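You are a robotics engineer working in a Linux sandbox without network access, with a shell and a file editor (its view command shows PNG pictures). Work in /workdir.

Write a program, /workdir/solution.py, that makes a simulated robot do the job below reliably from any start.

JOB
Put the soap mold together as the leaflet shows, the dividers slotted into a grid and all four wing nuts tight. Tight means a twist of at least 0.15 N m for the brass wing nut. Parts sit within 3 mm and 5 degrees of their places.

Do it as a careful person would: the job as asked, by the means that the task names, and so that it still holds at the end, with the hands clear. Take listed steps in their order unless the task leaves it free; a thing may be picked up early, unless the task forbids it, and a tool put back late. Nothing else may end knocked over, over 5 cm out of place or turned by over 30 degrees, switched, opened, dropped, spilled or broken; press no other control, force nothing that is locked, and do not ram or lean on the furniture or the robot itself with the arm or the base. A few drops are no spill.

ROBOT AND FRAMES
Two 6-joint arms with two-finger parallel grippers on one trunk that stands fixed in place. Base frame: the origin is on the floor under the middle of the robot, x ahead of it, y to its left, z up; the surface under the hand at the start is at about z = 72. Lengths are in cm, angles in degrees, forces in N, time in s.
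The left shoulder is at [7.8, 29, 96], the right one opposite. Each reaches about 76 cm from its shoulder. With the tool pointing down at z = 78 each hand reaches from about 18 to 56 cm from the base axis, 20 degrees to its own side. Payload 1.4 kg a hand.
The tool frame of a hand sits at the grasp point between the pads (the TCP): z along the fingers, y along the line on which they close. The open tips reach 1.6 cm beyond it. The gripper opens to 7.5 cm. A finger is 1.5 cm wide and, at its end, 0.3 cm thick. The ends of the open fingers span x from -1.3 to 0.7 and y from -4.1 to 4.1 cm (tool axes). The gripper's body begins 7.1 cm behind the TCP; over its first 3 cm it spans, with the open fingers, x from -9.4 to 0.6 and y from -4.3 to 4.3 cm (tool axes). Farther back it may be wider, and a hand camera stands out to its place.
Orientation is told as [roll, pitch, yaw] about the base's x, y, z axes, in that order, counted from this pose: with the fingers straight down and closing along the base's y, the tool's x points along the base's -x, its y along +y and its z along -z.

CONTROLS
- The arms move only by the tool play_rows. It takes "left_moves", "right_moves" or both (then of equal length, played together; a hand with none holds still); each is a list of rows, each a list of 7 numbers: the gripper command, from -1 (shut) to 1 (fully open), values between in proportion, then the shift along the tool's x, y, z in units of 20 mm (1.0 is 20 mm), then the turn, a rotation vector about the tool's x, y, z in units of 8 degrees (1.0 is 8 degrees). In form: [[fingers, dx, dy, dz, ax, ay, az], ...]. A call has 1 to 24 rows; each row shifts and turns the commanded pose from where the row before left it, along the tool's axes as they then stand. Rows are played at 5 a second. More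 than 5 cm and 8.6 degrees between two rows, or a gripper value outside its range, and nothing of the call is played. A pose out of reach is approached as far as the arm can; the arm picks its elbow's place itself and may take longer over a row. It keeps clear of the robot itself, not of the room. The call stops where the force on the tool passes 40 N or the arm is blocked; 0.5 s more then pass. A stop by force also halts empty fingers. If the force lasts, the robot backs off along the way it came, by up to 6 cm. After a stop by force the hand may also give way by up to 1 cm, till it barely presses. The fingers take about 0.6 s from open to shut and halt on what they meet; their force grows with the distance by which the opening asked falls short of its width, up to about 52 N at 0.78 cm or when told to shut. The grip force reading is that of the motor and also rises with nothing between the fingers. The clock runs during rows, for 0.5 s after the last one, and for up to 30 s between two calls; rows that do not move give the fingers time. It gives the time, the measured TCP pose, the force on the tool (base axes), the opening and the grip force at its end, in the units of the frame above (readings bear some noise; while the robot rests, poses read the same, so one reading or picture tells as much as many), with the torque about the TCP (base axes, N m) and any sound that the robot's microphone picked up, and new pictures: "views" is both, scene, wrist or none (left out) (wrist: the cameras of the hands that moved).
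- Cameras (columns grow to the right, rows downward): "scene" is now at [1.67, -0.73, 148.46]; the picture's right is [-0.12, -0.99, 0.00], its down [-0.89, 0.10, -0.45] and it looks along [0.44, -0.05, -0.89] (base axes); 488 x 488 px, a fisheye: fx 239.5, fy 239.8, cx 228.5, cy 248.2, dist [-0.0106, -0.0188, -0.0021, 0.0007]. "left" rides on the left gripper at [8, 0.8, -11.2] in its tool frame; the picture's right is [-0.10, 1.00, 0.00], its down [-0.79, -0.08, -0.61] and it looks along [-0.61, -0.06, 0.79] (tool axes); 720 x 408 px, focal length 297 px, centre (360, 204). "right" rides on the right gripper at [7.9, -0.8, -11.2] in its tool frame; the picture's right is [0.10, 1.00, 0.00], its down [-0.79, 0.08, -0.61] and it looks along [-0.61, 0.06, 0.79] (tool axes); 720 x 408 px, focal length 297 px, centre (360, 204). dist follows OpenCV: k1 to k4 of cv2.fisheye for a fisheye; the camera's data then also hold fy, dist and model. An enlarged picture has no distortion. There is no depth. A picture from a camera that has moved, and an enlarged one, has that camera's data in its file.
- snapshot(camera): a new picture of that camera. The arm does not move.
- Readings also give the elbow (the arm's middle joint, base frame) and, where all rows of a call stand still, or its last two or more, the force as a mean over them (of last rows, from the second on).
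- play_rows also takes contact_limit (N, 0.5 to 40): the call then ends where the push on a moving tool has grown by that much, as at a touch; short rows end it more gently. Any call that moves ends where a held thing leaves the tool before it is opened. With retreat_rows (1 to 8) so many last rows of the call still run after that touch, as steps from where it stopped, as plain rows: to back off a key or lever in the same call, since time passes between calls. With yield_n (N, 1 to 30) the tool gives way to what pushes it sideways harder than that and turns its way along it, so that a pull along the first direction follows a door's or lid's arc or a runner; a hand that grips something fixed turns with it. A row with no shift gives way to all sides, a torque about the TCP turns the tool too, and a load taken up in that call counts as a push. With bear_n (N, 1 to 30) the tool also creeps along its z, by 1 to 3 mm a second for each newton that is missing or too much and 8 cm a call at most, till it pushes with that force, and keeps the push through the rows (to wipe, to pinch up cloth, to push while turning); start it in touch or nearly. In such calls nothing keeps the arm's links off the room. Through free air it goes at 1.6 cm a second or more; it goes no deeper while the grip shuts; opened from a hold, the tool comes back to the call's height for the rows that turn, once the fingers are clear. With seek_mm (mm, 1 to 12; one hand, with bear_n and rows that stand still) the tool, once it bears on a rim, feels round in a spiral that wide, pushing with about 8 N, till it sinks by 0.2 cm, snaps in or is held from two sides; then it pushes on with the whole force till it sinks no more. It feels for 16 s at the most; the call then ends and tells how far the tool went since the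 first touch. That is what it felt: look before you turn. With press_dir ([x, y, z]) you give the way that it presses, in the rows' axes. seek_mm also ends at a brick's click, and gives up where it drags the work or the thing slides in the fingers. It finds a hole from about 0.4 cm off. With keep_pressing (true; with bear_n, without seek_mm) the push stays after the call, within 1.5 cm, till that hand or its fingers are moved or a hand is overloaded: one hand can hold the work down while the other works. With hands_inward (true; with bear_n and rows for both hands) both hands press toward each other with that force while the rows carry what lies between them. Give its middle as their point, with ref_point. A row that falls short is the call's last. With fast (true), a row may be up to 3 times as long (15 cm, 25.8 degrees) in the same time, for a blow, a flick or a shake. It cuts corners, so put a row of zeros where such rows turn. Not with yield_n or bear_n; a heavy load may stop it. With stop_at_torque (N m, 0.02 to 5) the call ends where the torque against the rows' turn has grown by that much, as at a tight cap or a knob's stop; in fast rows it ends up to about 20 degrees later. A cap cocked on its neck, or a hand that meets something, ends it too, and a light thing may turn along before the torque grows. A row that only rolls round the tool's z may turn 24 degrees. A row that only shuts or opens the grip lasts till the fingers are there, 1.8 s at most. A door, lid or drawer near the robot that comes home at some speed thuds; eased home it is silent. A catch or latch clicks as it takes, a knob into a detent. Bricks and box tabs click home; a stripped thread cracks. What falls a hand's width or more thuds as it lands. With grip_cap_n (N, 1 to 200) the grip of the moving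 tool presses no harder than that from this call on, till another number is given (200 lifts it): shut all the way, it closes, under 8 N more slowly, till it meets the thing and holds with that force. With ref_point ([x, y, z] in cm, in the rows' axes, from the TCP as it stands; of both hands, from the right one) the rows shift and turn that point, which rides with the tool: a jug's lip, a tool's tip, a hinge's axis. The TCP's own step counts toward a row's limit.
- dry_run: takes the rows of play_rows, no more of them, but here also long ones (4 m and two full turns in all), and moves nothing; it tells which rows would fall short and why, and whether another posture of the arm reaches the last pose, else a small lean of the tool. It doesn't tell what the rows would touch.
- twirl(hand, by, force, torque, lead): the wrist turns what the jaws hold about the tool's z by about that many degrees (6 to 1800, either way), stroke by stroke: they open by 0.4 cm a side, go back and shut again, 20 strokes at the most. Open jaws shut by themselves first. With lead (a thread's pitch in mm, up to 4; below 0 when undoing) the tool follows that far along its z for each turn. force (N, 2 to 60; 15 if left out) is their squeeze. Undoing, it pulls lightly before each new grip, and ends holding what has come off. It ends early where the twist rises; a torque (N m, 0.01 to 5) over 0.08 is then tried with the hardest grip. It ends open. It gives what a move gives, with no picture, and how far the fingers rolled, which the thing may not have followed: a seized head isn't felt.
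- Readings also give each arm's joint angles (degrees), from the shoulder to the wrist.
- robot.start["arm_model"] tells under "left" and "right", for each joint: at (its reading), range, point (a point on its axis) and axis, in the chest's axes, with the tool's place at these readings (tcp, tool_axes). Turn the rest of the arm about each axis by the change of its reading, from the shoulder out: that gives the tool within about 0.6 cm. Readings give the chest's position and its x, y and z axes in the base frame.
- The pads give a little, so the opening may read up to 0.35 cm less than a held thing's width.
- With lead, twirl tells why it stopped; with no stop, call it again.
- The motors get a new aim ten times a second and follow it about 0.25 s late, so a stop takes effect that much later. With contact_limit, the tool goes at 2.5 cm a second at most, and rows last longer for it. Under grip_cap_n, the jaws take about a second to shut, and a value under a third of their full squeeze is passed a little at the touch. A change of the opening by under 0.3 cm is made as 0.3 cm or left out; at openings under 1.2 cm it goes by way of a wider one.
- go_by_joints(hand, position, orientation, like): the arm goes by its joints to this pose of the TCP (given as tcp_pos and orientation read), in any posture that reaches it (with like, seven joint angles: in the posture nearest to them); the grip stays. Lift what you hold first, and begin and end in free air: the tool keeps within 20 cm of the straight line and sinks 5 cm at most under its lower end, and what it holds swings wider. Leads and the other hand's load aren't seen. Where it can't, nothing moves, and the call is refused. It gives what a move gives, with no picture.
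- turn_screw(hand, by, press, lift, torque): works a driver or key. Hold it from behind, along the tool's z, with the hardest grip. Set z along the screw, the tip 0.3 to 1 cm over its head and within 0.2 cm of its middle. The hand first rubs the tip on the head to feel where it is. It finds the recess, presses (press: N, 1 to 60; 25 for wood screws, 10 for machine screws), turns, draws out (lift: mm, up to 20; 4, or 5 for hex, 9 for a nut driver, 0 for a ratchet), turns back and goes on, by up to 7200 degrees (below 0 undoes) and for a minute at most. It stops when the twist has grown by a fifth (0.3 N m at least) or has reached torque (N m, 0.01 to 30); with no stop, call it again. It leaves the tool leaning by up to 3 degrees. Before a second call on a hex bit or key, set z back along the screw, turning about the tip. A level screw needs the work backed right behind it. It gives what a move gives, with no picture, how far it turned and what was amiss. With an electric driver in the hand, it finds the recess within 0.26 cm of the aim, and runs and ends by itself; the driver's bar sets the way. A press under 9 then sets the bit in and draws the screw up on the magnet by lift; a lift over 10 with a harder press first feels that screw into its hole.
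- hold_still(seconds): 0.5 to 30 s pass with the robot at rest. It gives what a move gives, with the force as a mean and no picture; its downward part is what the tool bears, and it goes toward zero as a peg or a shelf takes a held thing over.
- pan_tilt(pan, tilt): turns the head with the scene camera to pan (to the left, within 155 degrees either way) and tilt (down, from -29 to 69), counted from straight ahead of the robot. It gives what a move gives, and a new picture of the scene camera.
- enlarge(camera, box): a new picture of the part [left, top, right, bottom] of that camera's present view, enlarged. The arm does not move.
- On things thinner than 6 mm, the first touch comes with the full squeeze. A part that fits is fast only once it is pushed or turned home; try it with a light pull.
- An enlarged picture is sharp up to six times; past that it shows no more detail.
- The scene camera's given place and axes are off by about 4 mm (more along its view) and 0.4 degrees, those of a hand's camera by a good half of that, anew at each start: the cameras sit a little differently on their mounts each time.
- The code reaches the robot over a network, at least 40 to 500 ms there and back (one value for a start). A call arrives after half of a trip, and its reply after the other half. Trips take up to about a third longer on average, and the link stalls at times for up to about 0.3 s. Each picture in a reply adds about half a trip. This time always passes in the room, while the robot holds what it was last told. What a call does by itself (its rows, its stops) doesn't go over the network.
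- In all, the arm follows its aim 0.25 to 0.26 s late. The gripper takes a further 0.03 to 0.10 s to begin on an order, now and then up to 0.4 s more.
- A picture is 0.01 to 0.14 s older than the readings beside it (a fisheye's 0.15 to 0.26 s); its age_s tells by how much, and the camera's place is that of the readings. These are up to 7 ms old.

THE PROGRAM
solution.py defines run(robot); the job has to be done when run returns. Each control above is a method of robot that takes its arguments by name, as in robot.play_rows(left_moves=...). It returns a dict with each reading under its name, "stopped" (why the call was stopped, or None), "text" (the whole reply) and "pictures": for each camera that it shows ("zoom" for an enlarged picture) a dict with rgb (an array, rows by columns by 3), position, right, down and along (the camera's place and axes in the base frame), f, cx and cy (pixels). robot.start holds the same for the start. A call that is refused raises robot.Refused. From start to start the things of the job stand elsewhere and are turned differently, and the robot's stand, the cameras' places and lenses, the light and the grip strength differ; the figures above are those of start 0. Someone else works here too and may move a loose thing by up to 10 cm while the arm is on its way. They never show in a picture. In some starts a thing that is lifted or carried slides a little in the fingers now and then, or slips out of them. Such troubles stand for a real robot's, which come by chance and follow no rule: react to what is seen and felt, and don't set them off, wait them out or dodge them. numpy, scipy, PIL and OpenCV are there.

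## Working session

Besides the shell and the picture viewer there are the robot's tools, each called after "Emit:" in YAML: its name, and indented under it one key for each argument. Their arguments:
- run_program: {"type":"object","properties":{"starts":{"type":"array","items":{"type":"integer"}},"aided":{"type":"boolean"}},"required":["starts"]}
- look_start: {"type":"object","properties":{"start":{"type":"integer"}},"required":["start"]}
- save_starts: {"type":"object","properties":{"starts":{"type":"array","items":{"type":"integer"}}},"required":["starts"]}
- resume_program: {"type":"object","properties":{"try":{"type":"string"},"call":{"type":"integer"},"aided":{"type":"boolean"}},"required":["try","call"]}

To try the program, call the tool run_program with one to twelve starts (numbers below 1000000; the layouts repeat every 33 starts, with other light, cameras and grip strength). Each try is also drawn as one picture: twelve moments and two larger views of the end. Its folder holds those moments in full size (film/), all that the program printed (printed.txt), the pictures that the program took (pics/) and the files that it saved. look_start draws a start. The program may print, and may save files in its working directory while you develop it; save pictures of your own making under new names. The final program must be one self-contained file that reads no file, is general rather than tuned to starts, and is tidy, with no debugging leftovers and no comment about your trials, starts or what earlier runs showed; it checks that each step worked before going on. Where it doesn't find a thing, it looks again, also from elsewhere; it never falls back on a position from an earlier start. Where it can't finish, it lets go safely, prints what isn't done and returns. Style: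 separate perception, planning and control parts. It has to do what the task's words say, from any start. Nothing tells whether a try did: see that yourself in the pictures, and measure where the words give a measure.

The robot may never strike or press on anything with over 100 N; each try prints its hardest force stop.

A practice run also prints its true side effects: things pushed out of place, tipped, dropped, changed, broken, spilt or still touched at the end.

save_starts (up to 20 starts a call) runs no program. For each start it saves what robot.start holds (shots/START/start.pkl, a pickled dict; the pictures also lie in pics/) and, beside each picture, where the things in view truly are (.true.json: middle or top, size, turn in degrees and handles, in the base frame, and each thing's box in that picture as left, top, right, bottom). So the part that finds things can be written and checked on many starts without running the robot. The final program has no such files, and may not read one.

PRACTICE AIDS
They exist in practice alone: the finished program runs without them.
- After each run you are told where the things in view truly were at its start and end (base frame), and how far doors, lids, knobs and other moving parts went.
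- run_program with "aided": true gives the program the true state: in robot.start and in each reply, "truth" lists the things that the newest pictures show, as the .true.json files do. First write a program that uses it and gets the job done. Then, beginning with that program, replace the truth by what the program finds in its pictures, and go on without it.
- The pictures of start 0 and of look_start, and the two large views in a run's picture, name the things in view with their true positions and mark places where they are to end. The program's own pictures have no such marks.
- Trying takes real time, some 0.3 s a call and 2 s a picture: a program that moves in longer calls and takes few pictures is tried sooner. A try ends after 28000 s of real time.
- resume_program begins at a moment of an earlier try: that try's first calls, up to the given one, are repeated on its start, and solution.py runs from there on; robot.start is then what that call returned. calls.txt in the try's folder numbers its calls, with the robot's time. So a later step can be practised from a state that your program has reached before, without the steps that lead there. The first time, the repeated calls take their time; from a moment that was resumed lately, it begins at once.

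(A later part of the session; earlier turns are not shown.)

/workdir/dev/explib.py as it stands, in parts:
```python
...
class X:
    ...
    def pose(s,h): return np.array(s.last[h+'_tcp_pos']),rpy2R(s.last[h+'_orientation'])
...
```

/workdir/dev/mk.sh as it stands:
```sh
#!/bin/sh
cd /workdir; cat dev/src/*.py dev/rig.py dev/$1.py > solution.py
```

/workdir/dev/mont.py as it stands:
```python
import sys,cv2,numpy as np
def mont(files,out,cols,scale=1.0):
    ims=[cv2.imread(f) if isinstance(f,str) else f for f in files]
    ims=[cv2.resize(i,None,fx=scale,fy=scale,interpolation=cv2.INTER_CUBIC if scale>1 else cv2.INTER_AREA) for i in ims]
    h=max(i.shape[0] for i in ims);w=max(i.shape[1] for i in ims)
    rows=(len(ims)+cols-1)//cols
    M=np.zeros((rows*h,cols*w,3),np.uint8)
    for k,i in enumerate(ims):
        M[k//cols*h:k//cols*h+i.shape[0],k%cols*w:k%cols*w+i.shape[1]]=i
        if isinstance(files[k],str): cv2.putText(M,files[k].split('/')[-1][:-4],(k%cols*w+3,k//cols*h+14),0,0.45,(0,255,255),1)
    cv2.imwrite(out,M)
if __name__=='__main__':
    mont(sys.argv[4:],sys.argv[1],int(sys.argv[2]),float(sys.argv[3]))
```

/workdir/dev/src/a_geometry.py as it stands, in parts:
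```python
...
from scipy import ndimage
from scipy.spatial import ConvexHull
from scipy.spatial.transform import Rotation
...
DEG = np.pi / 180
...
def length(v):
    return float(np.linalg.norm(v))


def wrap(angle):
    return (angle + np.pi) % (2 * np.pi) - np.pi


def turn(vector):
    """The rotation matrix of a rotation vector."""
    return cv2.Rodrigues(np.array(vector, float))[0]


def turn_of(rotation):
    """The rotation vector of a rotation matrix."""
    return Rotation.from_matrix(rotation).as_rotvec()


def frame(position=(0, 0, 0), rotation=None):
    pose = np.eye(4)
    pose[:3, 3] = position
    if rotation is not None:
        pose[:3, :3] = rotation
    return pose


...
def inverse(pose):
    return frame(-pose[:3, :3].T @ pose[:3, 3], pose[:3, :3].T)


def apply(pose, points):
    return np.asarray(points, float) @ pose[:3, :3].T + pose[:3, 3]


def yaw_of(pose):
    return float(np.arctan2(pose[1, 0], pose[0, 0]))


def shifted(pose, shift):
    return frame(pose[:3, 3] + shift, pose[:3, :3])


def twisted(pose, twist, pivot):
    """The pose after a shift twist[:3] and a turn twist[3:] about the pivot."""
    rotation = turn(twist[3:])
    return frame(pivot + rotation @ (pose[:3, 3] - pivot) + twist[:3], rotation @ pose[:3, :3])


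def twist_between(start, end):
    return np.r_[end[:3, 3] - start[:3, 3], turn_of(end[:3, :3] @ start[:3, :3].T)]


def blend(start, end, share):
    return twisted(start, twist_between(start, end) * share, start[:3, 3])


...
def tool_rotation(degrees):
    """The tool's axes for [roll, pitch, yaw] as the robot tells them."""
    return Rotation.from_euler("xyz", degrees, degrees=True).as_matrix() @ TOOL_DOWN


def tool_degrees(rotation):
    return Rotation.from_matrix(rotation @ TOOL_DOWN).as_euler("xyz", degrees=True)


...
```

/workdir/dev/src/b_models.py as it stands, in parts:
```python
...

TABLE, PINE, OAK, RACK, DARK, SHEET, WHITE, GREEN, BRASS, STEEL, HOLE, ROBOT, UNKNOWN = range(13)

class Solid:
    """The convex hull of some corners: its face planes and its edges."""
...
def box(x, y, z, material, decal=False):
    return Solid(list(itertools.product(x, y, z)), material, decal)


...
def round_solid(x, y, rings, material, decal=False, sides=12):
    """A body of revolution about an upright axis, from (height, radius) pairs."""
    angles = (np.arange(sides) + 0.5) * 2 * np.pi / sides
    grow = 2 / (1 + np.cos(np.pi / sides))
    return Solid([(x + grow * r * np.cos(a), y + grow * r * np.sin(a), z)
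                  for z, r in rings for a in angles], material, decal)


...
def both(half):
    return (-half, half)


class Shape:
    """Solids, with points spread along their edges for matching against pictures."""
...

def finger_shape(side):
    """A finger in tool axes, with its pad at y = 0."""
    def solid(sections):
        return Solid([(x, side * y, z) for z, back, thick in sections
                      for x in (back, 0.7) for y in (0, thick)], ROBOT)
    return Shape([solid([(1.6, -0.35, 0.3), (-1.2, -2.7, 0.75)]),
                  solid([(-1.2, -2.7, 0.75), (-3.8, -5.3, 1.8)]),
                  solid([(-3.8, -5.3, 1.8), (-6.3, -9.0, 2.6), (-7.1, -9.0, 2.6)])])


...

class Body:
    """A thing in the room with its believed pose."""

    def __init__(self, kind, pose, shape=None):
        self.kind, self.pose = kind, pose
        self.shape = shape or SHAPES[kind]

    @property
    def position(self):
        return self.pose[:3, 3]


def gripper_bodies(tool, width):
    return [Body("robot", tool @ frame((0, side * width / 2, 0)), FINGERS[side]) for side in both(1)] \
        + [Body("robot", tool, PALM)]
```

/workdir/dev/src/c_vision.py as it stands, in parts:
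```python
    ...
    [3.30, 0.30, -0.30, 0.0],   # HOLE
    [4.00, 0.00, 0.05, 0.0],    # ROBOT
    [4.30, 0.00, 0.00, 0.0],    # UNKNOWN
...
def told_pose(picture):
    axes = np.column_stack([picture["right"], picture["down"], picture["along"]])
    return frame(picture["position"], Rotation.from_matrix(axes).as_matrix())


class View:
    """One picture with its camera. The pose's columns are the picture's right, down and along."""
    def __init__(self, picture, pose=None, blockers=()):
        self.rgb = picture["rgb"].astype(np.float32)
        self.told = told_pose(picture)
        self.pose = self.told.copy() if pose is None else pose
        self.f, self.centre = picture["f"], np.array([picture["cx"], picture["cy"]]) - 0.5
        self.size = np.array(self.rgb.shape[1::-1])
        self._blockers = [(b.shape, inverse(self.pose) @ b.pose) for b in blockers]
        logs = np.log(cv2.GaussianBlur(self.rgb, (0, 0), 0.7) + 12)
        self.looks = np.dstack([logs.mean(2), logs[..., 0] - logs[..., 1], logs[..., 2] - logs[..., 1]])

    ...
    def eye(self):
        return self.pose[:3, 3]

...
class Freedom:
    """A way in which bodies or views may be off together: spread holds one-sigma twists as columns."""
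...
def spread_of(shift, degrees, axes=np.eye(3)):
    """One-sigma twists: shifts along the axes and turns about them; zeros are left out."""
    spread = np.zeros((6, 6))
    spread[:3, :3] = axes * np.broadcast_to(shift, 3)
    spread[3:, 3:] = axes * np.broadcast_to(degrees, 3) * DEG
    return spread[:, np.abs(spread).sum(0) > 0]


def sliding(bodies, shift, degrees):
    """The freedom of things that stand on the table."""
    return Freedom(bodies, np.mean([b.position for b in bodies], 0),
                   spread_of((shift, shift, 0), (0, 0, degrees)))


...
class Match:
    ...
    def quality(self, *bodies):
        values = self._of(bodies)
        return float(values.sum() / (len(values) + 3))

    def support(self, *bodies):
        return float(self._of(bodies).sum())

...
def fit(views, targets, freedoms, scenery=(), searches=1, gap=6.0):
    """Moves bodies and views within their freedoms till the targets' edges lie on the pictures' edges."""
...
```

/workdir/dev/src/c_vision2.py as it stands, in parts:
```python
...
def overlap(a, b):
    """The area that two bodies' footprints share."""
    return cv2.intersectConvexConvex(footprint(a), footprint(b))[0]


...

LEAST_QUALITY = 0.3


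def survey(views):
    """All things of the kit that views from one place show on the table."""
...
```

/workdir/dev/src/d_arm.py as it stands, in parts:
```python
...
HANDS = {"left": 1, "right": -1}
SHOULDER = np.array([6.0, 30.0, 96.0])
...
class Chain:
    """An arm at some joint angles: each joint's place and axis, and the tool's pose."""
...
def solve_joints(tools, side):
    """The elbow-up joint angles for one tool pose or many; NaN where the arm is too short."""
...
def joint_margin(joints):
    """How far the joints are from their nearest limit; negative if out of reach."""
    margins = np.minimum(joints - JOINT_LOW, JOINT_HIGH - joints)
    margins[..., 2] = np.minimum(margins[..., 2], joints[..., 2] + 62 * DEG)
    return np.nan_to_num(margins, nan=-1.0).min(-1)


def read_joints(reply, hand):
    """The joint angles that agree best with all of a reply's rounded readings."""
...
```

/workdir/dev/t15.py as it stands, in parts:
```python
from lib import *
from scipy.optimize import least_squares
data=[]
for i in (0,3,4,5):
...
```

```bash
cd /workdir; python3 - <<'E'
p='dev/src/b_models.py'; s=open(p).read()
a=s.index('def finger_shape(side):'); b=s.index('class Body:')
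s=s[:a]+'''FINGER_TIP = np.array([0.1, 0.0, 1.55])
FINGER_SECTIONS = [(1.55, -0.52, 0.24), (-1.14, -2.52, 0.72), (-3.9, -4.24, 1.87), (-6.3, -9.0, 2.6)]


def finger_shape(side, material, sections):
    """A finger in tool axes, with its pad at y = 0, from sections of (z, least x, thickness)."""
    return Shape([Solid([(x, side * y, z) for z, back, thick in pair for x in (back, 0.7) for y in (0, thick)],
                        material) for pair in zip(sections, sections[1:])])


FINGERS = {side: finger_shape(side, ROBOT, FINGER_SECTIONS) for side in both(1)}
PALM = Shape([box((-9.4, 0.7), both(4.3), (-10.1, -6.3), ROBOT),
              round_solid(-4.4, 0, [(-19.5, 3.2), (-10.1, 3.2)], ROBOT)], spacing=1.0)
CAMERA_STICK = Shape([box((6.3, 9.6), both(2.2), (-13.5, -9.9), ROBOT),
                      box((0.0, 7.0), both(1.5), (-14.0, -11.0), ROBOT)], spacing=1.0)


'''+s[b:]
open(p,'w').write(s)
p='dev/src/a_geometry.py'; s=open(p).read()
s=s.replace('from scipy.spatial import ConvexHull','from scipy.optimize import least_squares\nfrom scipy.spatial import ConvexHull')
open(p,'w').write(s)
E
cat >> dev/src/d_arm.py <<'E'
class ArmModel:
    """Where the tool truly is at given joint angles.

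    The errors are the joints' offsets, a twist of the shoulder and a twist of the hand.
    """

    SPREAD = np.r_[np.array([1, 1.2, 1.5, 3, 3, 4]) * DEG, [1.5] * 3, [0.8 * DEG] * 3, [0.4] * 3, [0.4 * DEG] * 3]
    NOISE = np.r_[[0.08] * 3, [0.2 * DEG] * 3]

    def __init__(self, side, errors=np.zeros(18)):
        self.side, self.offsets = side, errors[:6]
        self.shoulder = twisted(np.eye(4), errors[6:12], SHOULDER * (1, side, 1))
        self.hand = twisted(np.eye(4), errors[12:], np.zeros(3))

    def tool(self, joints):
        return self.shoulder @ Chain(joints + self.offsets, self.side).tool @ self.hand

    def joints_for(self, tools):
        return solve_joints(inverse(self.shoulder) @ tools @ inverse(self.hand), self.side) - self.offsets

    @classmethod
    def learnt(cls, side, sightings):
        """The model that fits pairs of joint angles and true tool poses."""
        def misses(sigmas):
            model = cls(side, sigmas * cls.SPREAD)
            raw = np.concatenate([twist_between(model.tool(q), tool) / cls.NOISE for q, tool in sightings])
            return np.r_[3 * np.sign(raw) * np.sqrt(2 * np.hypot(1, raw / 3) - 2), sigmas]
        return cls(side, least_squares(misses, np.zeros(18), diff_step=1e-4).x * cls.SPREAD)


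E
cat > dev/src/f_control.py <<'E'
# ======================================================================================
# Control: moving the soft arms and looking through their cameras
# ======================================================================================

LAG = np.array([0.25, 0.55, 0.3, 0.3, 0.3, 0.35]) * DEG     # how far friction holds a joint behind its command
SCATTER = 0.12 * DEG                                        # how unevenly a joint comes to rest
BACKLASH = 0.08 * DEG
FULL_OPENING = 7.5
ROWS_PER_CALL = 24
JOINT_CHOICES = [np.array(choice) for choice in itertools.product((False, True), repeat=6)]


class Trouble(Exception):
    """A step did not work out."""


class Arm:
    """What is known of one arm: its readings, its command and what it holds."""

    def __init__(self, hand, reply):
        self.hand, self.side = hand, HANDS[hand]
        self.model = ArmModel(self.side)
        self.joints = read_joints(reply, hand)
        self.command = self.joints.copy()
        self.drive = np.zeros(6)          # the way in which each joint was last driven, from -1 to 1
        self.slack = np.zeros(6)          # the side of its backlash on which each joint stands
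        self.trim = np.eye(4)             # what the last look added to the model's tool pose
        self.mount = inverse(Chain(self.joints, self.side).tool) @ told_pose(reply["pictures"][hand])
        self.width = self.opening = reply[hand + "_grip_width"]
        self.load = self.hold = None      # the held body, and its pose in the tool's axes

    @property
    def true_joints(self):
        return self.joints - BACKLASH * self.slack

    @property
    def tool(self):
        return self.trim @ self.model.tool(self.true_joints)

    def joints_for(self, tools):
        return self.model.joints_for(inverse(self.trim) @ tools)

    def read(self, reply):
        joints = read_joints(reply, self.hand)
        self.slack = np.clip(self.slack + (joints - self.joints) / (2 * BACKLASH), -1, 1)
        self.joints, self.width = joints, reply[self.hand + "_grip_width"]
        if self.load:
            self.load.pose = self.tool @ self.hold

    def row_to(self, command):
        step = inverse(Chain(self.command, self.side).tool) @ Chain(command, self.side).tool
        self.command = command
        fingers = np.clip(2 * self.opening / FULL_OPENING - 1, -1, 1)
        return [float(v) for v in (fingers, *step[:3, 3] / 2, *turn_of(step[:3, :3]) / (8 * DEG))]

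    def commands_along(self, path):
        """Commands that lead the joints along a path, ahead of them by their friction."""
        commands, before = [], self.joints
        for joints in path:
            self.drive = np.clip(self.drive + (joints - before) / SCATTER, -1, 1)
            commands.append(joints + self.drive * LAG)
            before = joints
        return commands

    def learn_command(self, moved):
        """After a move in free air the readings show where the command stands."""
        miss = self.joints + self.drive * LAG - self.command
        self.command = self.command + miss * moved * np.where(np.abs(miss) > 4 * SCATTER, 0.85, 0.35)

    def best_step(self, goal, point, weights):
        """The joint turns that bring the tool nearest to a goal; a joint that turns also adds its scatter."""
        tool = self.tool
        miss = twist_between(tool, goal)
        miss[:3] = apply(goal @ inverse(tool), point) - point
        rates = Chain(self.true_joints + self.model.offsets, self.side).rates(
            apply(inverse(self.trim @ self.model.shoulder), point)) * weights[:, None]
        best, least = None, np.inf
        for choice in JOINT_CHOICES:
            step = np.zeros(6)
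            step[choice] = np.linalg.lstsq(rates[:, choice], miss * weights, rcond=None)[0]
            cost = ((rates @ step - miss * weights) ** 2).sum() + ((rates[:, choice] * SCATTER) ** 2).sum()
            if cost < least:
                best, least = step, cost
        return best, length(miss * weights)


def spaced(side, waypoints, pace, degrees=7.5):
    """Joint angles through waypoints, a row apart at a pace in cm per row, easing in and out."""
    waypoints = np.array(waypoints)
    if np.isnan(waypoints).any():
        raise Trouble("a path leaves the arm's reach")
    dense = [waypoints[0]]
    for a, b in zip(waypoints, waypoints[1:]):
        dense += list(np.linspace(a, b, int(np.abs(b - a).max() / (4 * DEG)) + 2)[1:])
    tools = [Chain(joints, side).tool for joints in dense]
    steps = [twist_between(a, b) for a, b in zip(tools, tools[1:])]
    times = np.cumsum([0] + [max(length(s[:3]) / pace, length(s[3:]) / (degrees * DEG), 1e-6) for s in steps])
    count = int(np.ceil(times[-1])) + (times[-1] > 3)
    speeds = np.ones(max(count, 1))
    if times[-1] > 3:
        speeds[[0, -1]] = 0.5
    moments = np.cumsum(speeds) / speeds.sum() * times[-1]
    return list(np.column_stack([np.interp(moments, times, column) for column in np.array(dense).T]))


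class Rig:
    """The robot: two arms and the head camera."""

    HEAD_TILT = 58
    OVERVIEW = ([68, 175, 218, 325], [158, 175, 308, 325], [250, 175, 400, 325])

    def __init__(self, robot):
        self.robot, self.reply = robot, robot.start
        self.arms = [Arm(hand, robot.start) for hand in HANDS]
        self.head_error = np.eye(4)
        self.fisheye = robot.start["pictures"]["scene"]

    def _read(self, reply):
        self.reply = reply
        for arm in self.arms:
            arm.read(reply)
        return reply

    def send(self, commands, **options):
        """Plays joint commands for one arm or both; tells whether they ran without a stop."""
        count = max(len(rows) for rows in commands.values())
        for first in range(0, count, ROWS_PER_CALL):
            moves = {arm.hand + "_moves": [arm.row_to(rows[min(i, len(rows) - 1)])
                                           for i in range(first, min(count, first + ROWS_PER_CALL))]
                     for arm, rows in commands.items()}
            if self._read(self.robot.play_rows(**moves, **options))["stopped"]:
                for arm in commands:
                    arm.command, arm.drive = arm.joints.copy(), np.zeros(6)
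                return False
        return True

    def follow(self, paths, free=True, **options):
        """Leads arms along paths of joint angles; free says that they touch nothing."""
        before = {arm: arm.joints for arm in paths}
        done = self.send({arm: arm.commands_along(path) for arm, path in paths.items()}, **options)
        if done and free:
            for arm in paths:
                arm.learn_command(np.abs(arm.joints - before[arm]) > 3 * SCATTER)
        return done

    def line_path(self, arm, goals, pace):
        """Joint angles along straight lines from where the tool is through some poses."""
        poses = [arm.tool]
        for goal in goals:
            start, twist = poses[-1], twist_between(poses[-1], goal)
            count = int(max(length(twist[:3]) / 1.5, length(twist[3:]) / (6 * DEG))) + 1
            poses += [blend(start, goal, (i + 1) / count) for i in range(count)]
        return spaced(arm.side, [arm.joints, *arm.joints_for(np.array(poses[1:]))], pace)

    def line(self, arm, *goals, pace=1.5, free=True, **options):
        return self.follow({arm: self.line_path(arm, goals, pace)}, free, **options)

    def settle(self, arm, goal, point, tolerances, tries=5):
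        """Nudges single joints till a point of the tool is within tolerances of its place at the goal."""
        local = apply(inverse(arm.tool), point)
        for _ in range(tries):
            step, miss = arm.best_step(goal, apply(arm.tool, local), 1 / np.array(tolerances))
            if miss < 1.2 or not step.any():
                break
            before, moved = arm.joints, step != 0
            arm.drive = np.where(moved, np.sign(step), 0.5 * arm.drive)
            backlash = moved * BACKLASH * (arm.drive - arm.slack)
            self.send({arm: [before + step + backlash + arm.drive * LAG]})
            arm.learn_command(moved * np.where(np.abs(arm.joints - before) > SCATTER, 1, 0.7))

    def set_opening(self, arms, opening, **options):
        """Opens the fingers to a width, or shuts them."""
        for arm in arms:
            arm.opening = opening
        self.send({arm: [arm.command] for arm in arms}, **options)

    # ---- cameras ----

    def hand_view(self, arm, picture=None):
        picture = picture or self.robot.snapshot(camera=arm.hand)["pictures"][arm.hand]
        return View(picture, arm.tool @ arm.mount, gripper_bodies(arm.tool, arm.width))

    def aim_head(self):
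        self.fisheye = self._read(self.robot.pan_tilt(pan=0, tilt=self.HEAD_TILT))["pictures"]["scene"]

    def head_view(self, box):
        picture = self.robot.enlarge(camera="scene", box=[int(v) for v in box])["pictures"]["zoom"]
        return View(picture, self.head_error @ told_pose(picture))

    def overview(self):
        return [self.head_view(box) for box in self.OVERVIEW]


E
cat > dev/src/g_calib.py <<'E'
# ======================================================================================
# Calibration: what the cameras tell about the arms
# ======================================================================================

PARKED = ((14, 56, 97), (0, 0, 60))
TOUR = [((40, 30, 90), (0, 0, 85)), ((47, 24, 89), (-25, -15, 60)), ((33, 36, 88), (0, 0, 10)),
        ((53, 32, 90), (-20, -25, -30)), ((44, 17, 88), (0, 25, -15)), ((42, 24, 92), (0, 0, -100)),
        ((36, 25, 88), (0, 30, -100)), ((32, 15, 90), (0, 0, -20))]


def mirrored(place, side):
    """A tool pose that is given for the left arm, for either arm."""
    position, degrees = place
    return frame(np.multiply(position, (1, side, 1)), tool_rotation(np.multiply(degrees, (side, 1, side))))


def calibrate_mount(arm, views):
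    """Finds the camera's place on the hand from the fingers, which alone stay sharp in the mean picture."""
    sideways = frame((0, 0, 300), turn(Y * np.pi / 2))
    mean = dict(views[0].picture, rgb=np.mean([view.rgb for view in views], 0))
    view = View(mean, sideways @ arm.mount)
    fingers = [Body("finger", sideways @ frame((0, side * arm.width / 2, 0)),
                    finger_shape(side, FINGER, FINGER_SECTIONS[:3])) for side in both(1)]
    match = fit([view], fingers, [Freedom([view], view.eye, spread_of(0.3, 0.2))], searches=2, gap=3.0)
    arm.mount = inverse(sideways) @ view.pose
    return match.quality()


def calibrate(rig, things, head_views):
    """Shows the table to both hand cameras in several postures and fits cameras, things and arm models."""
    sights = {arm: [] for arm in rig.arms}
    for place in TOUR:
        paths = {arm: spaced(arm.side, [arm.joints, arm.joints_for(mirrored(place, arm.side))], 3.5)
                 for arm in rig.arms}
        rig.follow({arm: path + path[-1:] for arm, path in paths.items()}, views="wrist")
        for arm in rig.arms:
            sights[arm].append((arm.true_joints, rig.hand_view(arm, rig.reply["pictures"][arm.hand])))
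    targets = [body for body in things if body.kind not in ROUGH_KINDS]
    for arm in rig.arms:
        calibrate_mount(arm, [view for _, view in sights[arm]])
        good = []
        for joints, view in sights[arm]:
            model = ArmModel.learnt(arm.side, [(q, v.pose @ inverse(arm.mount)) for q, v in good]) \
                if good else arm.model
            tool = model.tool(joints)
            view = View(view.picture, tool @ arm.mount, gripper_bodies(tool, arm.width))
            spread = spread_of(0.5, 1.5) if len(good) > 1 else spread_of(0.8, (2.5, 2.5, 4))
            match = fit([view], targets, [Freedom([view], tool[:3, 3], spread)], things, searches=3, gap=8.0)
            if match.quality() > 0.3 and match.support() > 50:
                good.append((joints, view))
        if len(good) < 4:
            raise Trouble(f"the {arm.hand} camera does not make out the kit")
        sights[arm] = good
    hand_views = [view for arm in rig.arms for _, view in sights[arm]]
    for _ in range(2):
        freedoms = [Freedom(head_views, head_views[0].eye, spread_of(0.5, 0.5))] \
            + [Freedom([view], view.eye, spread_of(0.5, 1.0)) for view in hand_views] \
            + [sliding(group, 0.5, 5 if group[0].kind == "nut" else 1) for group in rigid_groups(things)]
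        fit(head_views + hand_views, targets, freedoms, things, searches=0, gap=8.0)
    rig.head_error = head_views[0].pose @ inverse(head_views[0].told)
    for arm in rig.arms:
        arm.model = ArmModel.learnt(arm.side, [(q, view.pose @ inverse(arm.mount)) for q, view in sights[arm]])
    return sights


E
python3 - <<'E'
p='/workdir/dev/src/b_models.py'; s=open(p).read()
s=s.replace('HOLE, ROBOT, UNKNOWN = range(13)','HOLE, FINGER, ROBOT, UNKNOWN = range(14)')
open(p,'w').write(s)
p='/workdir/dev/src/c_vision.py'; s=open(p).read()
s=s.replace('''    [4.00, 0.00, 0.05, 0.0],    # ROBOT''','''    [3.60, 0.00, 0.05, 0.0],    # FINGER
    [4.00, 0.00, 0.05, 0.0],    # ROBOT''')
s=s.replace('''        self.rgb = picture["rgb"].astype(np.float32)''','''        self.picture, self.rgb = picture, picture["rgb"].astype(np.float32)''')
open(p,'w').write(s)
p='/workdir/dev/src/c_vision2.py'; s=open(p).read()
s=s.replace('''LEAST_QUALITY = 0.3
''','''LEAST_QUALITY = 0.25
ROUGH_KINDS = ("leaflet", "white rack", "green rack")     # their models are too rough to measure by


def rigid_groups(things):
    """Each rack with the dividers in it, and every other thing alone."""
    racks = [body for body in things if body.kind.endswith("rack")]
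    groups = [[rack] + [b for b in things if b.kind.endswith("divider") and overlap(rack, b) > 2]
              for rack in racks]
    return groups + [[body] for body in things if not any(body in group for group in groups)]
''')
open(p,'w').write(s)
E
cat > dev/rig.py <<'E'

# ---- experiment harness ----
import pickle, time
np.set_printoptions(precision=2,suppress=True,linewidth=200)
def tw(a,b): return twist_between(a,b)*[1,1,1,57.3,57.3,57.3]
class Tap:
    def __init__(s,robot): s._r=robot; s.log=[('start',{},robot.start,None)]; s.start=robot.start; s.Refused=robot.Refused; s.truth=robot.start.get('truth',[])
    def __getattr__(s,name):
        f=getattr(s._r,name)
        def call(**kw):
            r=f(**kw); s.log.append((name,kw,r,None))
            if r.get('truth'): s.truth=r['truth']
            return r
        return call
def say(rig,arm,tag=''):
    r=rig.reply;h=arm.hand
    print(len(rig.robot.log)-1,tag,'t',r['time'],'p',arm.tool[:3,3],'o',tool_degrees(arm.tool[:3,:3]),'F',r[h+'_ft_force'],'T',r[h+'_ft_torque'],'w',arm.width,'lag',(arm.command-arm.joints)/DEG,r['stopped'] or '')
def run(robot):
    t=Tap(robot)
    try: go(t)
    finally: pickle.dump(t.log,open('log.pkl','wb'))
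E
cat > dev/e8.py <<'E'
def go(robot):
    rig=Rig(robot)
    rig.follow({a:spaced(a.side,[a.joints,a.joints_for(mirrored(PARKED,a.side))],3.5) for a in rig.arms})
    rig.aim_head();V=rig.overview();things=survey(V)
    print([b.kind for b in things])
    m0=[a.mount for a in rig.arms]
    sights=calibrate(rig,things,V)
    for a,m in zip(rig.arms,m0):
        print(a.hand,'mount',tw(m,a.mount),'off',a.model.offsets/DEG,len(sights[a]))
        print(np.array([tw(a.model.tool(q),v.pose@inverse(a.mount)) for q,v in sights[a]]).std(0))
    for t in robot.start['truth']:
        b=min(things,key=lambda b:length(b.position-t['centre']))
        if 'nut' not in t['name'] and 'div' not in t['name']:print(b.kind,b.position-t['centre'],round(wrap(2*(yaw_of(b.pose)-t['yaw']*DEG))/2/DEG,1))
    L,R=rig.arms
    rig.follow({R:spaced(-1,[R.joints,R.joints_for(mirrored(PARKED,-1))],3.5)})
    base=things[0];T=[b for b in things if b.kind not in ROUGH_KINDS]
    for p,o in (((42,0,86),(0,0,-90)),((35,-5,85),(0,0,0)),((44,12,85),(0,0,-30)),((58,20,85),(0,-40,0))):
        goal=frame(p,tool_rotation(o));L.trim=np.eye(4)
        rig.follow({L:spaced(1,[L.joints,L.joints_for(shifted(goal,Z*3))],3)})
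        rig.line(L,goal,pace=1.0);print('line',tw(L.tool,goal))
        for i in range(4):
            rig.settle(L,goal,L.tool[:3,3],[.05,.05,.15,.7*DEG,.7*DEG,.25*DEG],tries=1);print('  settle',len(robot.log),tw(L.tool,goal))
        v=rig.hand_view(L);m=fit([v],T,[Freedom([v],L.tool[:3,3],spread_of(.3,.6))],things)
        print('  seen',round(m.quality(),2),tw(L.tool,v.pose@inverse(L.mount)))
    pickle.dump(([(b.kind,b.pose) for b in things]),open('things.pkl','wb'))
E
cat > dev/t17.py <<'E'
from lib import *
for p in TOUR+[PARKED]:
    q=solve_joints(mirrored(p,1),1);T=mirrored(p,1)
    P=np.vstack([apply(b.pose,b.shape.corners) for b in gripper_bodies(T,7.5)+[Body('r',T,CAMERA_STICK)]])
    print(q/DEG,joint_margin(q)/DEG,P.min(0))
prev=solve_joints(mirrored(PARKED,1),1)
for p in TOUR:
    q=solve_joints(mirrored(p,1),1);path=spaced(1,[prev,q],3.5);prev=q
    P=np.vstack([apply(b.pose,np.vstack([s.corners for s in b.shape.solids])) for j in path for b in gripper_bodies(Chain(j,1).tool,7.5)]);print(len(path),P.min(0),P.max(0))
E
python3 dev/t17.py; dev/mk.sh e8
```

```text
[  7.26  18.61  11.24 -29.85  -0.    77.74] 27.847645019389578 [33.61 20.24 88.45]
[ -3.56  14.47  23.61 -66.96   1.25  59.89] 58.10531537471875 [33.99 14.84 84.87]
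[ 12.18  14.68  21.22 -35.9   -0.    -2.18] 33.90494505267175 [23.16 29.62 86.45]
[  9.82  50.34 -37.79 -18.31 -31.13 -42.69] 16.312497608988135 [41.74 22.45 86.42]
[-18.05    nan    nan    nan  -1.29   2.76] -57.29577951308232 [39.07  8.07 82.79]
[-16.34  22.     1.91 -23.92  -0.   -83.66] 21.91538467942069 [34.18 14.   90.45]
[-31.27  23.26  21.03 -32.45  27.77 -65.79] 30.451632704859385 [27.85  6.63 82.16]
[-28.71  17.98  12.09 -30.06  -0.     8.71] 28.064002741517193 [22.23  5.95 88.45]
[ 71.11   9.38   6.69 -16.07  -0.   -11.11] 14.071134268458794 [ 7.29 46.59 95.45]
13 [ 9.66 28.75 88.45] [ 47.11  66.54 116.21]
7 [34.   19.99 85.82] [ 52.94  39.43 109.4 ]
9 [31.21 20.54 85.19] [ 52.64  43.82 108.66]
9 [32.9  26.33 86.6 ] [ 62.75  43.49 110.33]Traceback (most recent call last):
  File "/workdir/dev/t17.py", line 8, in <module>
    q=solve_joints(mirrored(p,1),1);path=spaced(1,[prev,q],3.5);prev=q
                                         ~~~~~~^^^^^^^^^^^^^^^^
  File "/tmp/_built.py", line 1061, in spaced
    raise Trouble("a path leaves the arm's reach")
lib.Trouble: a path leaves the arm's reach
```

```bash
cd /workdir; python3 - <<'E'
p='dev/src/g_calib.py'; s=open(p).read()
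a=s.index('PARKED = '); b=s.index('def calibrate_mount')
s=s[:a]+'''# Postures of the left arm, as joint angles in degrees.
PARKED = (71, 9, 7, -16, 0, -11)
TOUR = [(7, 19, 11, -30, 0, 78), (-4, 15, 24, -67, 0, 60), (12, 12, 24, -36, 0, 0), (10, 50, -38, -18, -31, -43),
        (-14, 48, -33, -10, 0, 0), (-14, 22, 2, -24, 0, -90), (-8, 12, 20, -45, 22, -70), (-28, 16, 14, -30, 0, 9)]


def posture(degrees, side):
    return np.multiply(degrees, (side, 1, 1, 1, side, side)) * DEG


'''+s[b:]
s=s.replace('arm.joints_for(mirrored(place, arm.side))','posture(place, arm.side)')
open(p,'w').write(s)
p='dev/e8.py'; s=open(p).read()
s=s.replace('a.joints_for(mirrored(PARKED,a.side))','posture(PARKED,a.side)').replace('R.joints_for(mirrored(PARKED,-1))','posture(PARKED,-1)')
open(p,'w').write(s)
E
cat > dev/t17.py <<'E'
from lib import *
prev=posture(PARKED,1)
for p in TOUR+[PARKED]:
    q=posture(p,1);path=spaced(1,[prev,q],3.5);prev=q
    P=np.vstack([apply(b.pose,np.vstack([s.corners for s in b.shape.solids])) for j in path for b in gripper_bodies(Chain(j,1).tool,7.5)]);print(len(path),P.min(0),P.max(0),Chain(q,1).tool[:3,3])
E
python3 dev/t17.py; dev/mk.sh e8
```

```text
13 [ 9.67 28.61 88.33] [ 47.28  66.37 116.26] [40.17 29.86 89.88]
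7 [34.15 19.46 85.34] [ 52.8   39.26 109.25] [46.62 23.34 88.49]
9 [29.85 20.05 84.95] [ 52.43  43.58 108.19] [31.86 35.5  88.25]
9 [31.63 26.48 86.9 ] [ 62.7   43.29 110.76] [52.99 32.2  90.34]
7 [43.39 11.77 86.94] [ 62.4   40.92 110.41] [45.16 20.24 89.56]
14 [34.35 11.55 88.12] [ 56.05  27.75 111.46] [42.69 25.39 91.96]
7 [34.14 15.92 89.97] [ 48.95  37.06 111.43] [41.83 35.13 92.86]
10 [28.68  6.77 88.09] [ 48.62  36.19 110.64] [31.41 15.71 90.29]
16 [ 8.15  8.58 88.96] [ 44.32  66.79 116.56] [14.   55.82 97.06]
```

Emit:
run_program:
  starts: [0,5]
  aided: true

```text
start 0: the program ran to its end; ended at 82 s after 40 calls; force stops 0; side effects: none; picture: runs/012_start0/film.png
truly, at the start (base frame, cm): long mold wall middle [49.6, 15.8, 74.5], turned 1.0 degrees; short mold wall middle [59.3, -30.0, 74.5], turned -83.0 degrees; dark clamp bar middle [38.5, -48.8, 72.6], turned -29.0 degrees; long mold wall middle [59.3, 23.2, 74.5], turned -4.0 degrees; short mold wall middle [68.0, -28.6, 74.5], turned -96.0 degrees; dark clamp bar middle [56.3, 46.7, 72.6], turned 139.0 degrees; long white divider middle [49.4, 33.7, 75.0], turned 2.0 degrees; long white divider middle [49.5, 29.5, 75.0], turned 2.0 degrees; short green divider middle [45.6, -20.9, 75.0], turned 5.0 degrees; short green divider middle [46.0, -25.1, 75.0], turned 5.0 degrees; short green divider middle [46.4, -29.3, 75.0], turned 5.0 degrees; short green divider middle [46.8, -33.5, 75.0], turned 5.0 degrees; brass wing nut middle [40.3, -7.5, 72.7], turned 163.0 degrees; brass wing nut middle [35.6, -20.3, 72.7], turned -95.0 degrees; brass wing nut middle [36.9, 5.0, 72.7], turned 28.0 degrees; brass wing nut middle [39.4, -38.6, 72.7], turned 1.0 degrees
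truly, at the end (base frame, cm): long mold wall middle [49.6, 15.8, 74.5], turned 1.0 degrees; short mold wall middle [59.3, -30.0, 74.5], turned -83.0 degrees; dark clamp bar middle [38.5, -48.8, 72.6], turned -29.0 degrees; long mold wall middle [59.3, 23.2, 74.5], turned -4.0 degrees; short mold wall middle [68.0, -28.6, 74.5], turned -96.0 degrees; dark clamp bar middle [56.3, 46.7, 72.6], turned 139.0 degrees; long white divider middle [49.4, 33.7, 75.0], turned 2.0 degrees; long white divider middle [49.5, 29.5, 75.0], turned 2.0 degrees; short green divider middle [45.6, -20.9, 75.0], turned 5.0 degrees; short green divider middle [46.0, -25.1, 75.0], turned 5.0 degrees; short green divider middle [46.4, -29.3, 75.0], turned 5.0 degrees; short green divider middle [46.8, -33.5, 75.0], turned 5.0 degrees; brass wing nut middle [40.3, -7.5, 72.7], turned 163.0 degrees; brass wing nut middle [35.6, -20.3, 72.7], turned -95.0 degrees; brass wing nut middle [39.4, -38.6, 72.7], turned 1.0 degrees; narrow divider holder middle [49.5, 31.6, 73.0], turned -88.0 degrees
['base', 'leaflet', 'green rack', 'green divider', 'green divider', 'green divider', 'green divider', 'white rack', 'white divider', 'white divider', 'long wall', 'long wall', 'short wall', 'short wall', 'bar', 'bar', 'nut', 'nut', 'nut', 'nut']
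left mount [0.16 0.11 0.59 0.03 0.02 0.01] off [ 0.19  0.48  0.84 -2.49 -1.5   5.66] 8
[0.05 0.06 0.1  0.17 0.16 0.17]
right mount [ 0.02 -0.14 -0.28 -0.03 -0.04 -0.  ] off [-0.17  0.63  0.32  0.05  0.52 -0.68] 8
[0.05 0.08 0.06 0.14 0.14 0.1 ]
long wall [0.39 0.31 0.  ] -0.2
short wall [0.37 0.27 0.  ] -0.4
bar [0.37 0.21 0.  ] -0.1
long wall [0.28 0.35 0.  ] 0.2
short wall [0.36 0.32 0.  ] 0.5
bar [0.21 0.24 0.  ] -0.7
line [-0.05  0.03  0.41 -0.55 -0.52 -0.04]
  settle 18 [ 0.01 -0.03  0.12 -0.69 -0.63 -0.09]
  settle 19 [ 0.19 -0.24 -0.03 -0.96 -1.03 -0.13]
  settle 20 [ 0.17 -0.2   0.02 -0.9  -0.97 -0.13]
  settle 21 [ 0.04 -0.1   0.25 -0.56 -0.66 -0.15]
  seen 0.49 [ 0.21  0.19 -0.18 -0.06  0.24  0.15]
line [ 0.02 -0.06 -0.37  0.2   0.25 -0.08]
  settle 25 [-0.09 -0.   -0.07  0.24  0.31 -0.04]
  settle 26 [ 0.01  0.04  0.05  0.24 -0.01 -0.03]
  settle 26 [ 0.01  0.04  0.05  0.24 -0.01 -0.03]
  settle 26 [ 0.01  0.04  0.05  0.24 -0.01 -0.03]
  seen 0.49 [ 0.04 -0.03 -0.1   0.15 -0.1   0.09]
line [-0.17  0.05 -0.24  0.24  0.53 -0.24]
  settle 30 [ 0.32 -0.17  0.2   0.04 -0.68  0.1 ]
  settle 31 [ 0.05 -0.04 -0.07  0.3  -0.31  0.06]
  settle 32 [-0.16  0.06 -0.2   0.48  0.11  0.07]
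  settle 33 [-0.04  0.03 -0.11  0.34 -0.21  0.07]
  seen 0.57 [-0.    0.04 -0.08  0.11  0.3   0.04]
line [ 0.05  0.04 -0.04 -0.01  0.03  0.05]
  settle 37 [ 0.03 -0.06 -0.01 -0.29  0.17 -0.17]
  settle 38 [0.06 0.06 0.08 0.02 0.21 0.08]
  settle 39 [-0.07  0.08  0.03  0.12  0.6  -0.05]
  settle 40 [-0.04 -0.11  0.06 -0.34  0.55 -0.27]
  seen 0.57 [-0.09 -0.02 -0.1   0.41  0.51 -0.25]

start 5: the program ran to its end; ended at 72 s after 38 calls; force stops 0; side effects: none; picture: runs/012_start5/film.png
truly, at the start (base frame, cm): long mold wall middle [54.8, 10.9, 74.5], turned 1.0 degrees; short mold wall middle [54.3, -34.6, 74.5], turned -90.0 degrees; dark clamp bar middle [46.8, -53.9, 72.6], turned -17.0 degrees; long mold wall middle [52.9, 16.3, 74.5], turned -1.0 degrees; short mold wall middle [70.5, -36.5, 74.5], turned -49.0 degrees; dark clamp bar middle [45.9, 37.8, 72.6], turned 8.0 degrees; long white divider middle [44.8, 27.7, 75.0], turned -14.0 degrees; long white divider middle [43.8, 23.7, 75.0], turned -14.0 degrees; short green divider middle [42.6, -27.2, 75.0], turned 6.0 degrees; short green divider middle [43.0, -31.4, 75.0], turned 6.0 degrees; short green divider middle [43.4, -35.5, 75.0], turned 6.0 degrees; short green divider middle [43.9, -39.7, 75.0], turned 6.0 degrees; brass wing nut middle [39.9, -4.4, 72.7], turned -94.0 degrees; brass wing nut middle [23.8, 3.8, 72.7], turned -141.0 degrees; brass wing nut middle [29.2, 0.7, 72.7], turned 54.0 degrees; brass wing nut middle [34.0, -20.3, 72.7], turned -30.0 degrees
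truly, at the end (base frame, cm): long mold wall middle [54.8, 10.9, 74.5], turned 1.0 degrees; short mold wall middle [54.3, -34.6, 74.5], turned -90.0 degrees; dark clamp bar middle [46.8, -53.9, 72.6], turned -17.0 degrees; long mold wall middle [52.9, 16.3, 74.5], turned -1.0 degrees; short mold wall middle [70.5, -36.5, 74.5], turned -49.0 degrees; dark clamp bar middle [45.9, 37.8, 72.6], turned 8.0 degrees; long white divider middle [44.8, 27.7, 75.0], turned -14.0 degrees; long white divider middle [43.8, 23.7, 75.0], turned -14.0 degrees; short green divider middle [42.6, -27.2, 75.0], turned 6.0 degrees; short green divider middle [43.0, -31.4, 75.0], turned 6.0 degrees; short green divider middle [43.4, -35.5, 75.0], turned 6.0 degrees; short green divider middle [43.9, -39.7, 75.0], turned 6.0 degrees; brass wing nut middle [34.0, -20.3, 72.7], turned -30.0 degrees; narrow divider holder middle [44.3, 25.7, 73.0], turned -104.0 degrees; soap mold base middle [55.0, -7.0, 76.8], turned -90.0 degrees; soap mold leaflet middle [81.0, -5.5, 85.3], turned -90.0 degrees
['base', 'leaflet', 'green rack', 'green divider', 'green divider', 'green divider', 'green divider', 'white rack', 'white divider', 'white divider', 'long wall', 'long wall', 'short wall', 'short wall', 'bar', 'bar', 'nut', 'nut', 'nut', 'nut']
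left mount [ 0.36 -0.13  0.29 -0.13  0.08  0.11] off [ 0.12  0.77  0.14  4.49 -0.2  -2.85] 8
[0.14 0.08 0.09 0.14 0.14 0.07]
right mount [ 0.02 -0.27 -0.23 -0.05 -0.1   0.04] off [-0.49  0.19  0.    2.07  4.52 -1.99] 8
[0.04 0.08 0.04 0.15 0.12 0.12]
long wall [-0.58  0.06  0.  ] 0.4
short wall [-0.35  0.02  0.  ] 0.3
bar [-0.26 -0.1   0.  ] 0.6
long wall [-0.6  0.1  0. ] 0.6
short wall [-0.33  0.07  0.  ] 0.4
bar [-0.72 -0.02  0.  ] 0.2
line [-0.19  0.08 -0.18  0.3   0.33 -0.1 ]
  settle 18 [-0.04 -0.05 -0.14  0.1  -0.23 -0.16]
  settle 19 [-0.02 -0.07  0.02  0.01 -0.43  0.12]
  settle 20 [ 0.09 -0.15  0.03 -0.1  -0.67  0.09]
  settle 21 [-0.11  0.05 -0.12  0.29 -0.18 -0.22]
  seen 0.45 [ 0.22  0.34 -0.13  0.42  0.73 -0.16]
line [-0.02  0.11 -0.3  -0.02  0.26  0.02]
  settle 25 [ 0.05 -0.18  0.16 -0.76  0.28  0.03]
  settle 26 [ 0.06 -0.05  0.06 -0.33  0.17  0.01]
  settle 27 [ 0.03 -0.01  0.07 -0.06  0.06 -0.08]
  settle 27 [ 0.03 -0.01  0.07 -0.06  0.06 -0.08]
  seen 0.51 [ 0.04  0.14 -0.1   0.51 -0.13  0.09]
line [-0.19  0.11 -0.27  0.24  0.67  0.06]
  settle 31 [ 0.13 -0.06  0.11 -0.26 -0.43  0.28]
  settle 32 [-0.09  0.1   0.15  0.03  0.21  0.11]
  settle 33 [-0.03 -0.02  0.09 -0.39  0.13  0.09]
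  settle 33 [-0.03 -0.02  0.09 -0.39  0.13  0.09]
  seen 0.46 [-0.06  0.24 -0.12  0.24  0.34  0.13]
line [-0.17  0.05 -0.66  0.15  0.8   0.14]
  settle 37 [-0.08  0.03 -0.09  0.17  0.28  0.01]
  settle 38 [-0.02 -0.01 -0.07  0.15  0.07  0.06]
  settle 38 [-0.02 -0.01 -0.07  0.15  0.07  0.06]
  settle 38 [-0.02 -0.01 -0.07  0.15  0.07  0.06]
  seen 0.51 [-0.   -0.   -0.03  0.35  0.98 -0.63]
```

```bash
cd /workdir; cat runs/012_start*/printed.txt
```

```text
['base', 'leaflet', 'green rack', 'green divider', 'green divider', 'green divider', 'green divider', 'white rack', 'white divider', 'white divider', 'long wall', 'long wall', 'short wall', 'short wall', 'bar', 'bar', 'nut', 'nut', 'nut', 'nut']
left mount [0.16 0.11 0.59 0.03 0.02 0.01] off [ 0.19  0.48  0.84 -2.49 -1.5   5.66] 8
[0.05 0.06 0.1  0.17 0.16 0.17]
right mount [ 0.02 -0.14 -0.28 -0.03 -0.04 -0.  ] off [-0.17  0.63  0.32  0.05  0.52 -0.68] 8
[0.05 0.08 0.06 0.14 0.14 0.1 ]
long wall [0.39 0.31 0.  ] -0.2
short wall [0.37 0.27 0.  ] -0.4
bar [0.37 0.21 0.  ] -0.1
long wall [0.28 0.35 0.  ] 0.2
short wall [0.36 0.32 0.  ] 0.5
bar [0.21 0.24 0.  ] -0.7
line [-0.05  0.03  0.41 -0.55 -0.52 -0.04]
  settle 18 [ 0.01 -0.03  0.12 -0.69 -0.63 -0.09]
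  settle 19 [ 0.19 -0.24 -0.03 -0.96 -1.03 -0.13]
  settle 20 [ 0.17 -0.2   0.02 -0.9  -0.97 -0.13]
  settle 21 [ 0.04 -0.1   0.25 -0.56 -0.66 -0.15]
  seen 0.49 [ 0.21  0.19 -0.18 -0.06  0.24  0.15]
line [ 0.02 -0.06 -0.37  0.2   0.25 -0.08]
  settle 25 [-0.09 -0.   -0.07  0.24  0.31 -0.04]
  settle 26 [ 0.01  0.04  0.05  0.24 -0.01 -0.03]
  settle 26 [ 0.01  0.04  0.05  0.24 -0.01 -0.03]
  settle 26 [ 0.01  0.04  0.05  0.24 -0.01 -0.03]
  seen 0.49 [ 0.04 -0.03 -0.1   0.15 -0.1   0.09]
line [-0.17  0.05 -0.24  0.24  0.53 -0.24]
  settle 30 [ 0.32 -0.17  0.2   0.04 -0.68  0.1 ]
  settle 31 [ 0.05 -0.04 -0.07  0.3  -0.31  0.06]
  settle 32 [-0.16  0.06 -0.2   0.48  0.11  0.07]
  settle 33 [-0.04  0.03 -0.11  0.34 -0.21  0.07]
  seen 0.57 [-0.    0.04 -0.08  0.11  0.3   0.04]
line [ 0.05  0.04 -0.04 -0.01  0.03  0.05]
  settle 37 [ 0.03 -0.06 -0.01 -0.29  0.17 -0.17]
  settle 38 [0.06 0.06 0.08 0.02 0.21 0.08]
  settle 39 [-0.07  0.08  0.03  0.12  0.6  -0.05]
  settle 40 [-0.04 -0.11  0.06 -0.34  0.55 -0.27]
  seen 0.57 [-0.09 -0.02 -0.1   0.41  0.51 -0.25]
['base', 'leaflet', 'green rack', 'green divider', 'green divider', 'green divider', 'green divider', 'white rack', 'white divider', 'white divider', 'long wall', 'long wall', 'short wall', 'short wall', 'bar', 'bar', 'nut', 'nut', 'nut', 'nut']
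left mount [ 0.36 -0.13  0.29 -0.13  0.08  0.11] off [ 0.12  0.77  0.14  4.49 -0.2  -2.85] 8
[0.14 0.08 0.09 0.14 0.14 0.07]
right mount [ 0.02 -0.27 -0.23 -0.05 -0.1   0.04] off [-0.49  0.19  0.    2.07  4.52 -1.99] 8
[0.04 0.08 0.04 0.15 0.12 0.12]
long wall [-0.58  0.06  0.  ] 0.4
short wall [-0.35  0.02  0.  ] 0.3
bar [-0.26 -0.1   0.  ] 0.6
long wall [-0.6  0.1  0. ] 0.6
short wall [-0.33  0.07  0.  ] 0.4
bar [-0.72 -0.02  0.  ] 0.2
line [-0.19  0.08 -0.18  0.3   0.33 -0.1 ]
  settle 18 [-0.04 -0.05 -0.14  0.1  -0.23 -0.16]
  settle 19 [-0.02 -0.07  0.02  0.01 -0.43  0.12]
  settle 20 [ 0.09 -0.15  0.03 -0.1  -0.67  0.09]
  settle 21 [-0.11  0.05 -0.12  0.29 -0.18 -0.22]
  seen 0.45 [ 0.22  0.34 -0.13  0.42  0.73 -0.16]
line [-0.02  0.11 -0.3  -0.02  0.26  0.02]
  settle 25 [ 0.05 -0.18  0.16 -0.76  0.28  0.03]
  settle 26 [ 0.06 -0.05  0.06 -0.33  0.17  0.01]
  settle 27 [ 0.03 -0.01  0.07 -0.06  0.06 -0.08]
  settle 27 [ 0.03 -0.01  0.07 -0.06  0.06 -0.08]
  seen 0.51 [ 0.04  0.14 -0.1   0.51 -0.13  0.09]
line [-0.19  0.11 -0.27  0.24  0.67  0.06]
  settle 31 [ 0.13 -0.06  0.11 -0.26 -0.43  0.28]
  settle 32 [-0.09  0.1   0.15  0.03  0.21  0.11]
  settle 33 [-0.03 -0.02  0.09 -0.39  0.13  0.09]
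  settle 33 [-0.03 -0.02  0.09 -0.39  0.13  0.09]
  seen 0.46 [-0.06  0.24 -0.12  0.24  0.34  0.13]
line [-0.17  0.05 -0.66  0.15  0.8   0.14]
  settle 37 [-0.08  0.03 -0.09  0.17  0.28  0.01]
  settle 38 [-0.02 -0.01 -0.07  0.15  0.07  0.06]
  settle 38 [-0.02 -0.01 -0.07  0.15  0.07  0.06]
  settle 38 [-0.02 -0.01 -0.07  0.15  0.07  0.06]
  seen 0.51 [-0.   -0.   -0.03  0.35  0.98 -0.63]
```

```bash
cd /workdir; cat > dev/e9.py <<'E'
def go(robot):
    rig=Rig(robot);log=[]
    rig.follow({a:spaced(a.side,[a.joints,posture((-18,30,0,-30,0,20),a.side)],3.5) for a in rig.arms})
    def step(d,tag,n=1):
        rig.send({a:[a.command+np.array(d)*DEG*(i+1)/n for i in range(n)] for a in rig.arms})
        log.append((tag,[(a.command.copy(),a.joints.copy()) for a in rig.arms]))
    for sg in [1]*45+[-1]*45: step(np.array([.04,.05,.05,.05,.05,.05])*sg,'tiny')
    for j in range(3,6):
        for sg in [1]*20: step(np.eye(6)[j]*.1*sg,'one%d'%j)
    for k in range(16): step(np.ones(6)*1.6*(-1)**k,'big')
    for k in range(16): step(np.ones(6)*3*(-1)**k,'bigger')
    pickle.dump(log,open('steps.pkl','wb'))
E
dev/mk.sh e9
```

```text
(no output)
```

Emit:
run_program:
  starts: [0]
  aided: true

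```text
start 0: the program crashed; ended at 158 s after 168 calls; force stops 0; side effects: none; picture: runs/013_start0/film.png
truly, at the start (base frame, cm): long mold wall middle [49.6, 15.8, 74.5], turned 1.0 degrees; short mold wall middle [59.3, -30.0, 74.5], turned -83.0 degrees; dark clamp bar middle [38.5, -48.8, 72.6], turned -29.0 degrees; long mold wall middle [59.3, 23.2, 74.5], turned -4.0 degrees; short mold wall middle [68.0, -28.6, 74.5], turned -96.0 degrees; dark clamp bar middle [56.3, 46.7, 72.6], turned 139.0 degrees; long white divider middle [49.4, 33.7, 75.0], turned 2.0 degrees; long white divider middle [49.5, 29.5, 75.0], turned 2.0 degrees; short green divider middle [45.6, -20.9, 75.0], turned 5.0 degrees; short green divider middle [46.0, -25.1, 75.0], turned 5.0 degrees; short green divider middle [46.4, -29.3, 75.0], turned 5.0 degrees; short green divider middle [46.8, -33.5, 75.0], turned 5.0 degrees; brass wing nut middle [40.3, -7.5, 72.7], turned 163.0 degrees; brass wing nut middle [35.6, -20.3, 72.7], turned -95.0 degrees; brass wing nut middle [36.9, 5.0, 72.7], turned 28.0 degrees; brass wing nut middle [39.4, -38.6, 72.7], turned 1.0 degrees
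truly, at the end (base frame, cm): long mold wall middle [49.6, 15.8, 74.5], turned 1.0 degrees; short mold wall middle [59.3, -30.0, 74.5], turned -83.0 degrees; dark clamp bar middle [38.5, -48.8, 72.6], turned -29.0 degrees; long mold wall middle [59.3, 23.2, 74.5], turned -4.0 degrees; short mold wall middle [68.0, -28.6, 74.5], turned -96.0 degrees; dark clamp bar middle [56.3, 46.7, 72.6], turned 139.0 degrees; long white divider middle [49.4, 33.7, 75.0], turned 2.0 degrees; long white divider middle [49.5, 29.5, 75.0], turned 2.0 degrees; short green divider middle [45.6, -20.9, 75.0], turned 5.0 degrees; short green divider middle [46.0, -25.1, 75.0], turned 5.0 degrees; short green divider middle [46.4, -29.3, 75.0], turned 5.0 degrees; short green divider middle [46.8, -33.5, 75.0], turned 5.0 degrees; brass wing nut middle [40.3, -7.5, 72.7], turned 163.0 degrees; brass wing nut middle [35.6, -20.3, 72.7], turned -95.0 degrees; brass wing nut middle [36.9, 5.0, 72.7], turned 28.0 degrees; brass wing nut middle [39.4, -38.6, 72.7], turned 1.0 degrees
Traceback (most recent call last):
  File "solution.py", line 1246, in run
    try: go(t)
         ~~^^^
  File "solution.py", line 1258, in go
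    for k in range(16): step(np.ones(6)*3*(-1)**k,'bigger')
                        ~~~~^^^^^^^^^^^^^^^^^^^^^^^^^^^^^^^
  File "solution.py", line 1252, in step
    rig.send({a:[a.command+np.array(d)*DEG*(i+1)/n for i in range(n)] for a in rig.arms})
    ~~~~~~~~^^^^^^^^^^^^^^^^^^^^^^^^^^^^^^^^^^^^^^^^^^^^^^^^^^^^^^^^^^^^^^^^^^^^^^^^^^^^^
  File "solution.py", line 1101, in send
    if self._read(self.robot.play_rows(**moves, **options))["stopped"]:
                  ~~~~~~~~~~~~~~~~~~~~^^^^^^^^^^^^^^^^^^^^
  File "solution.py", line 1237, in call
    r=f(**kw); s.log.append((name,kw,r,None))
Refused: row 1 steps farther than a row can; nothing moved
```

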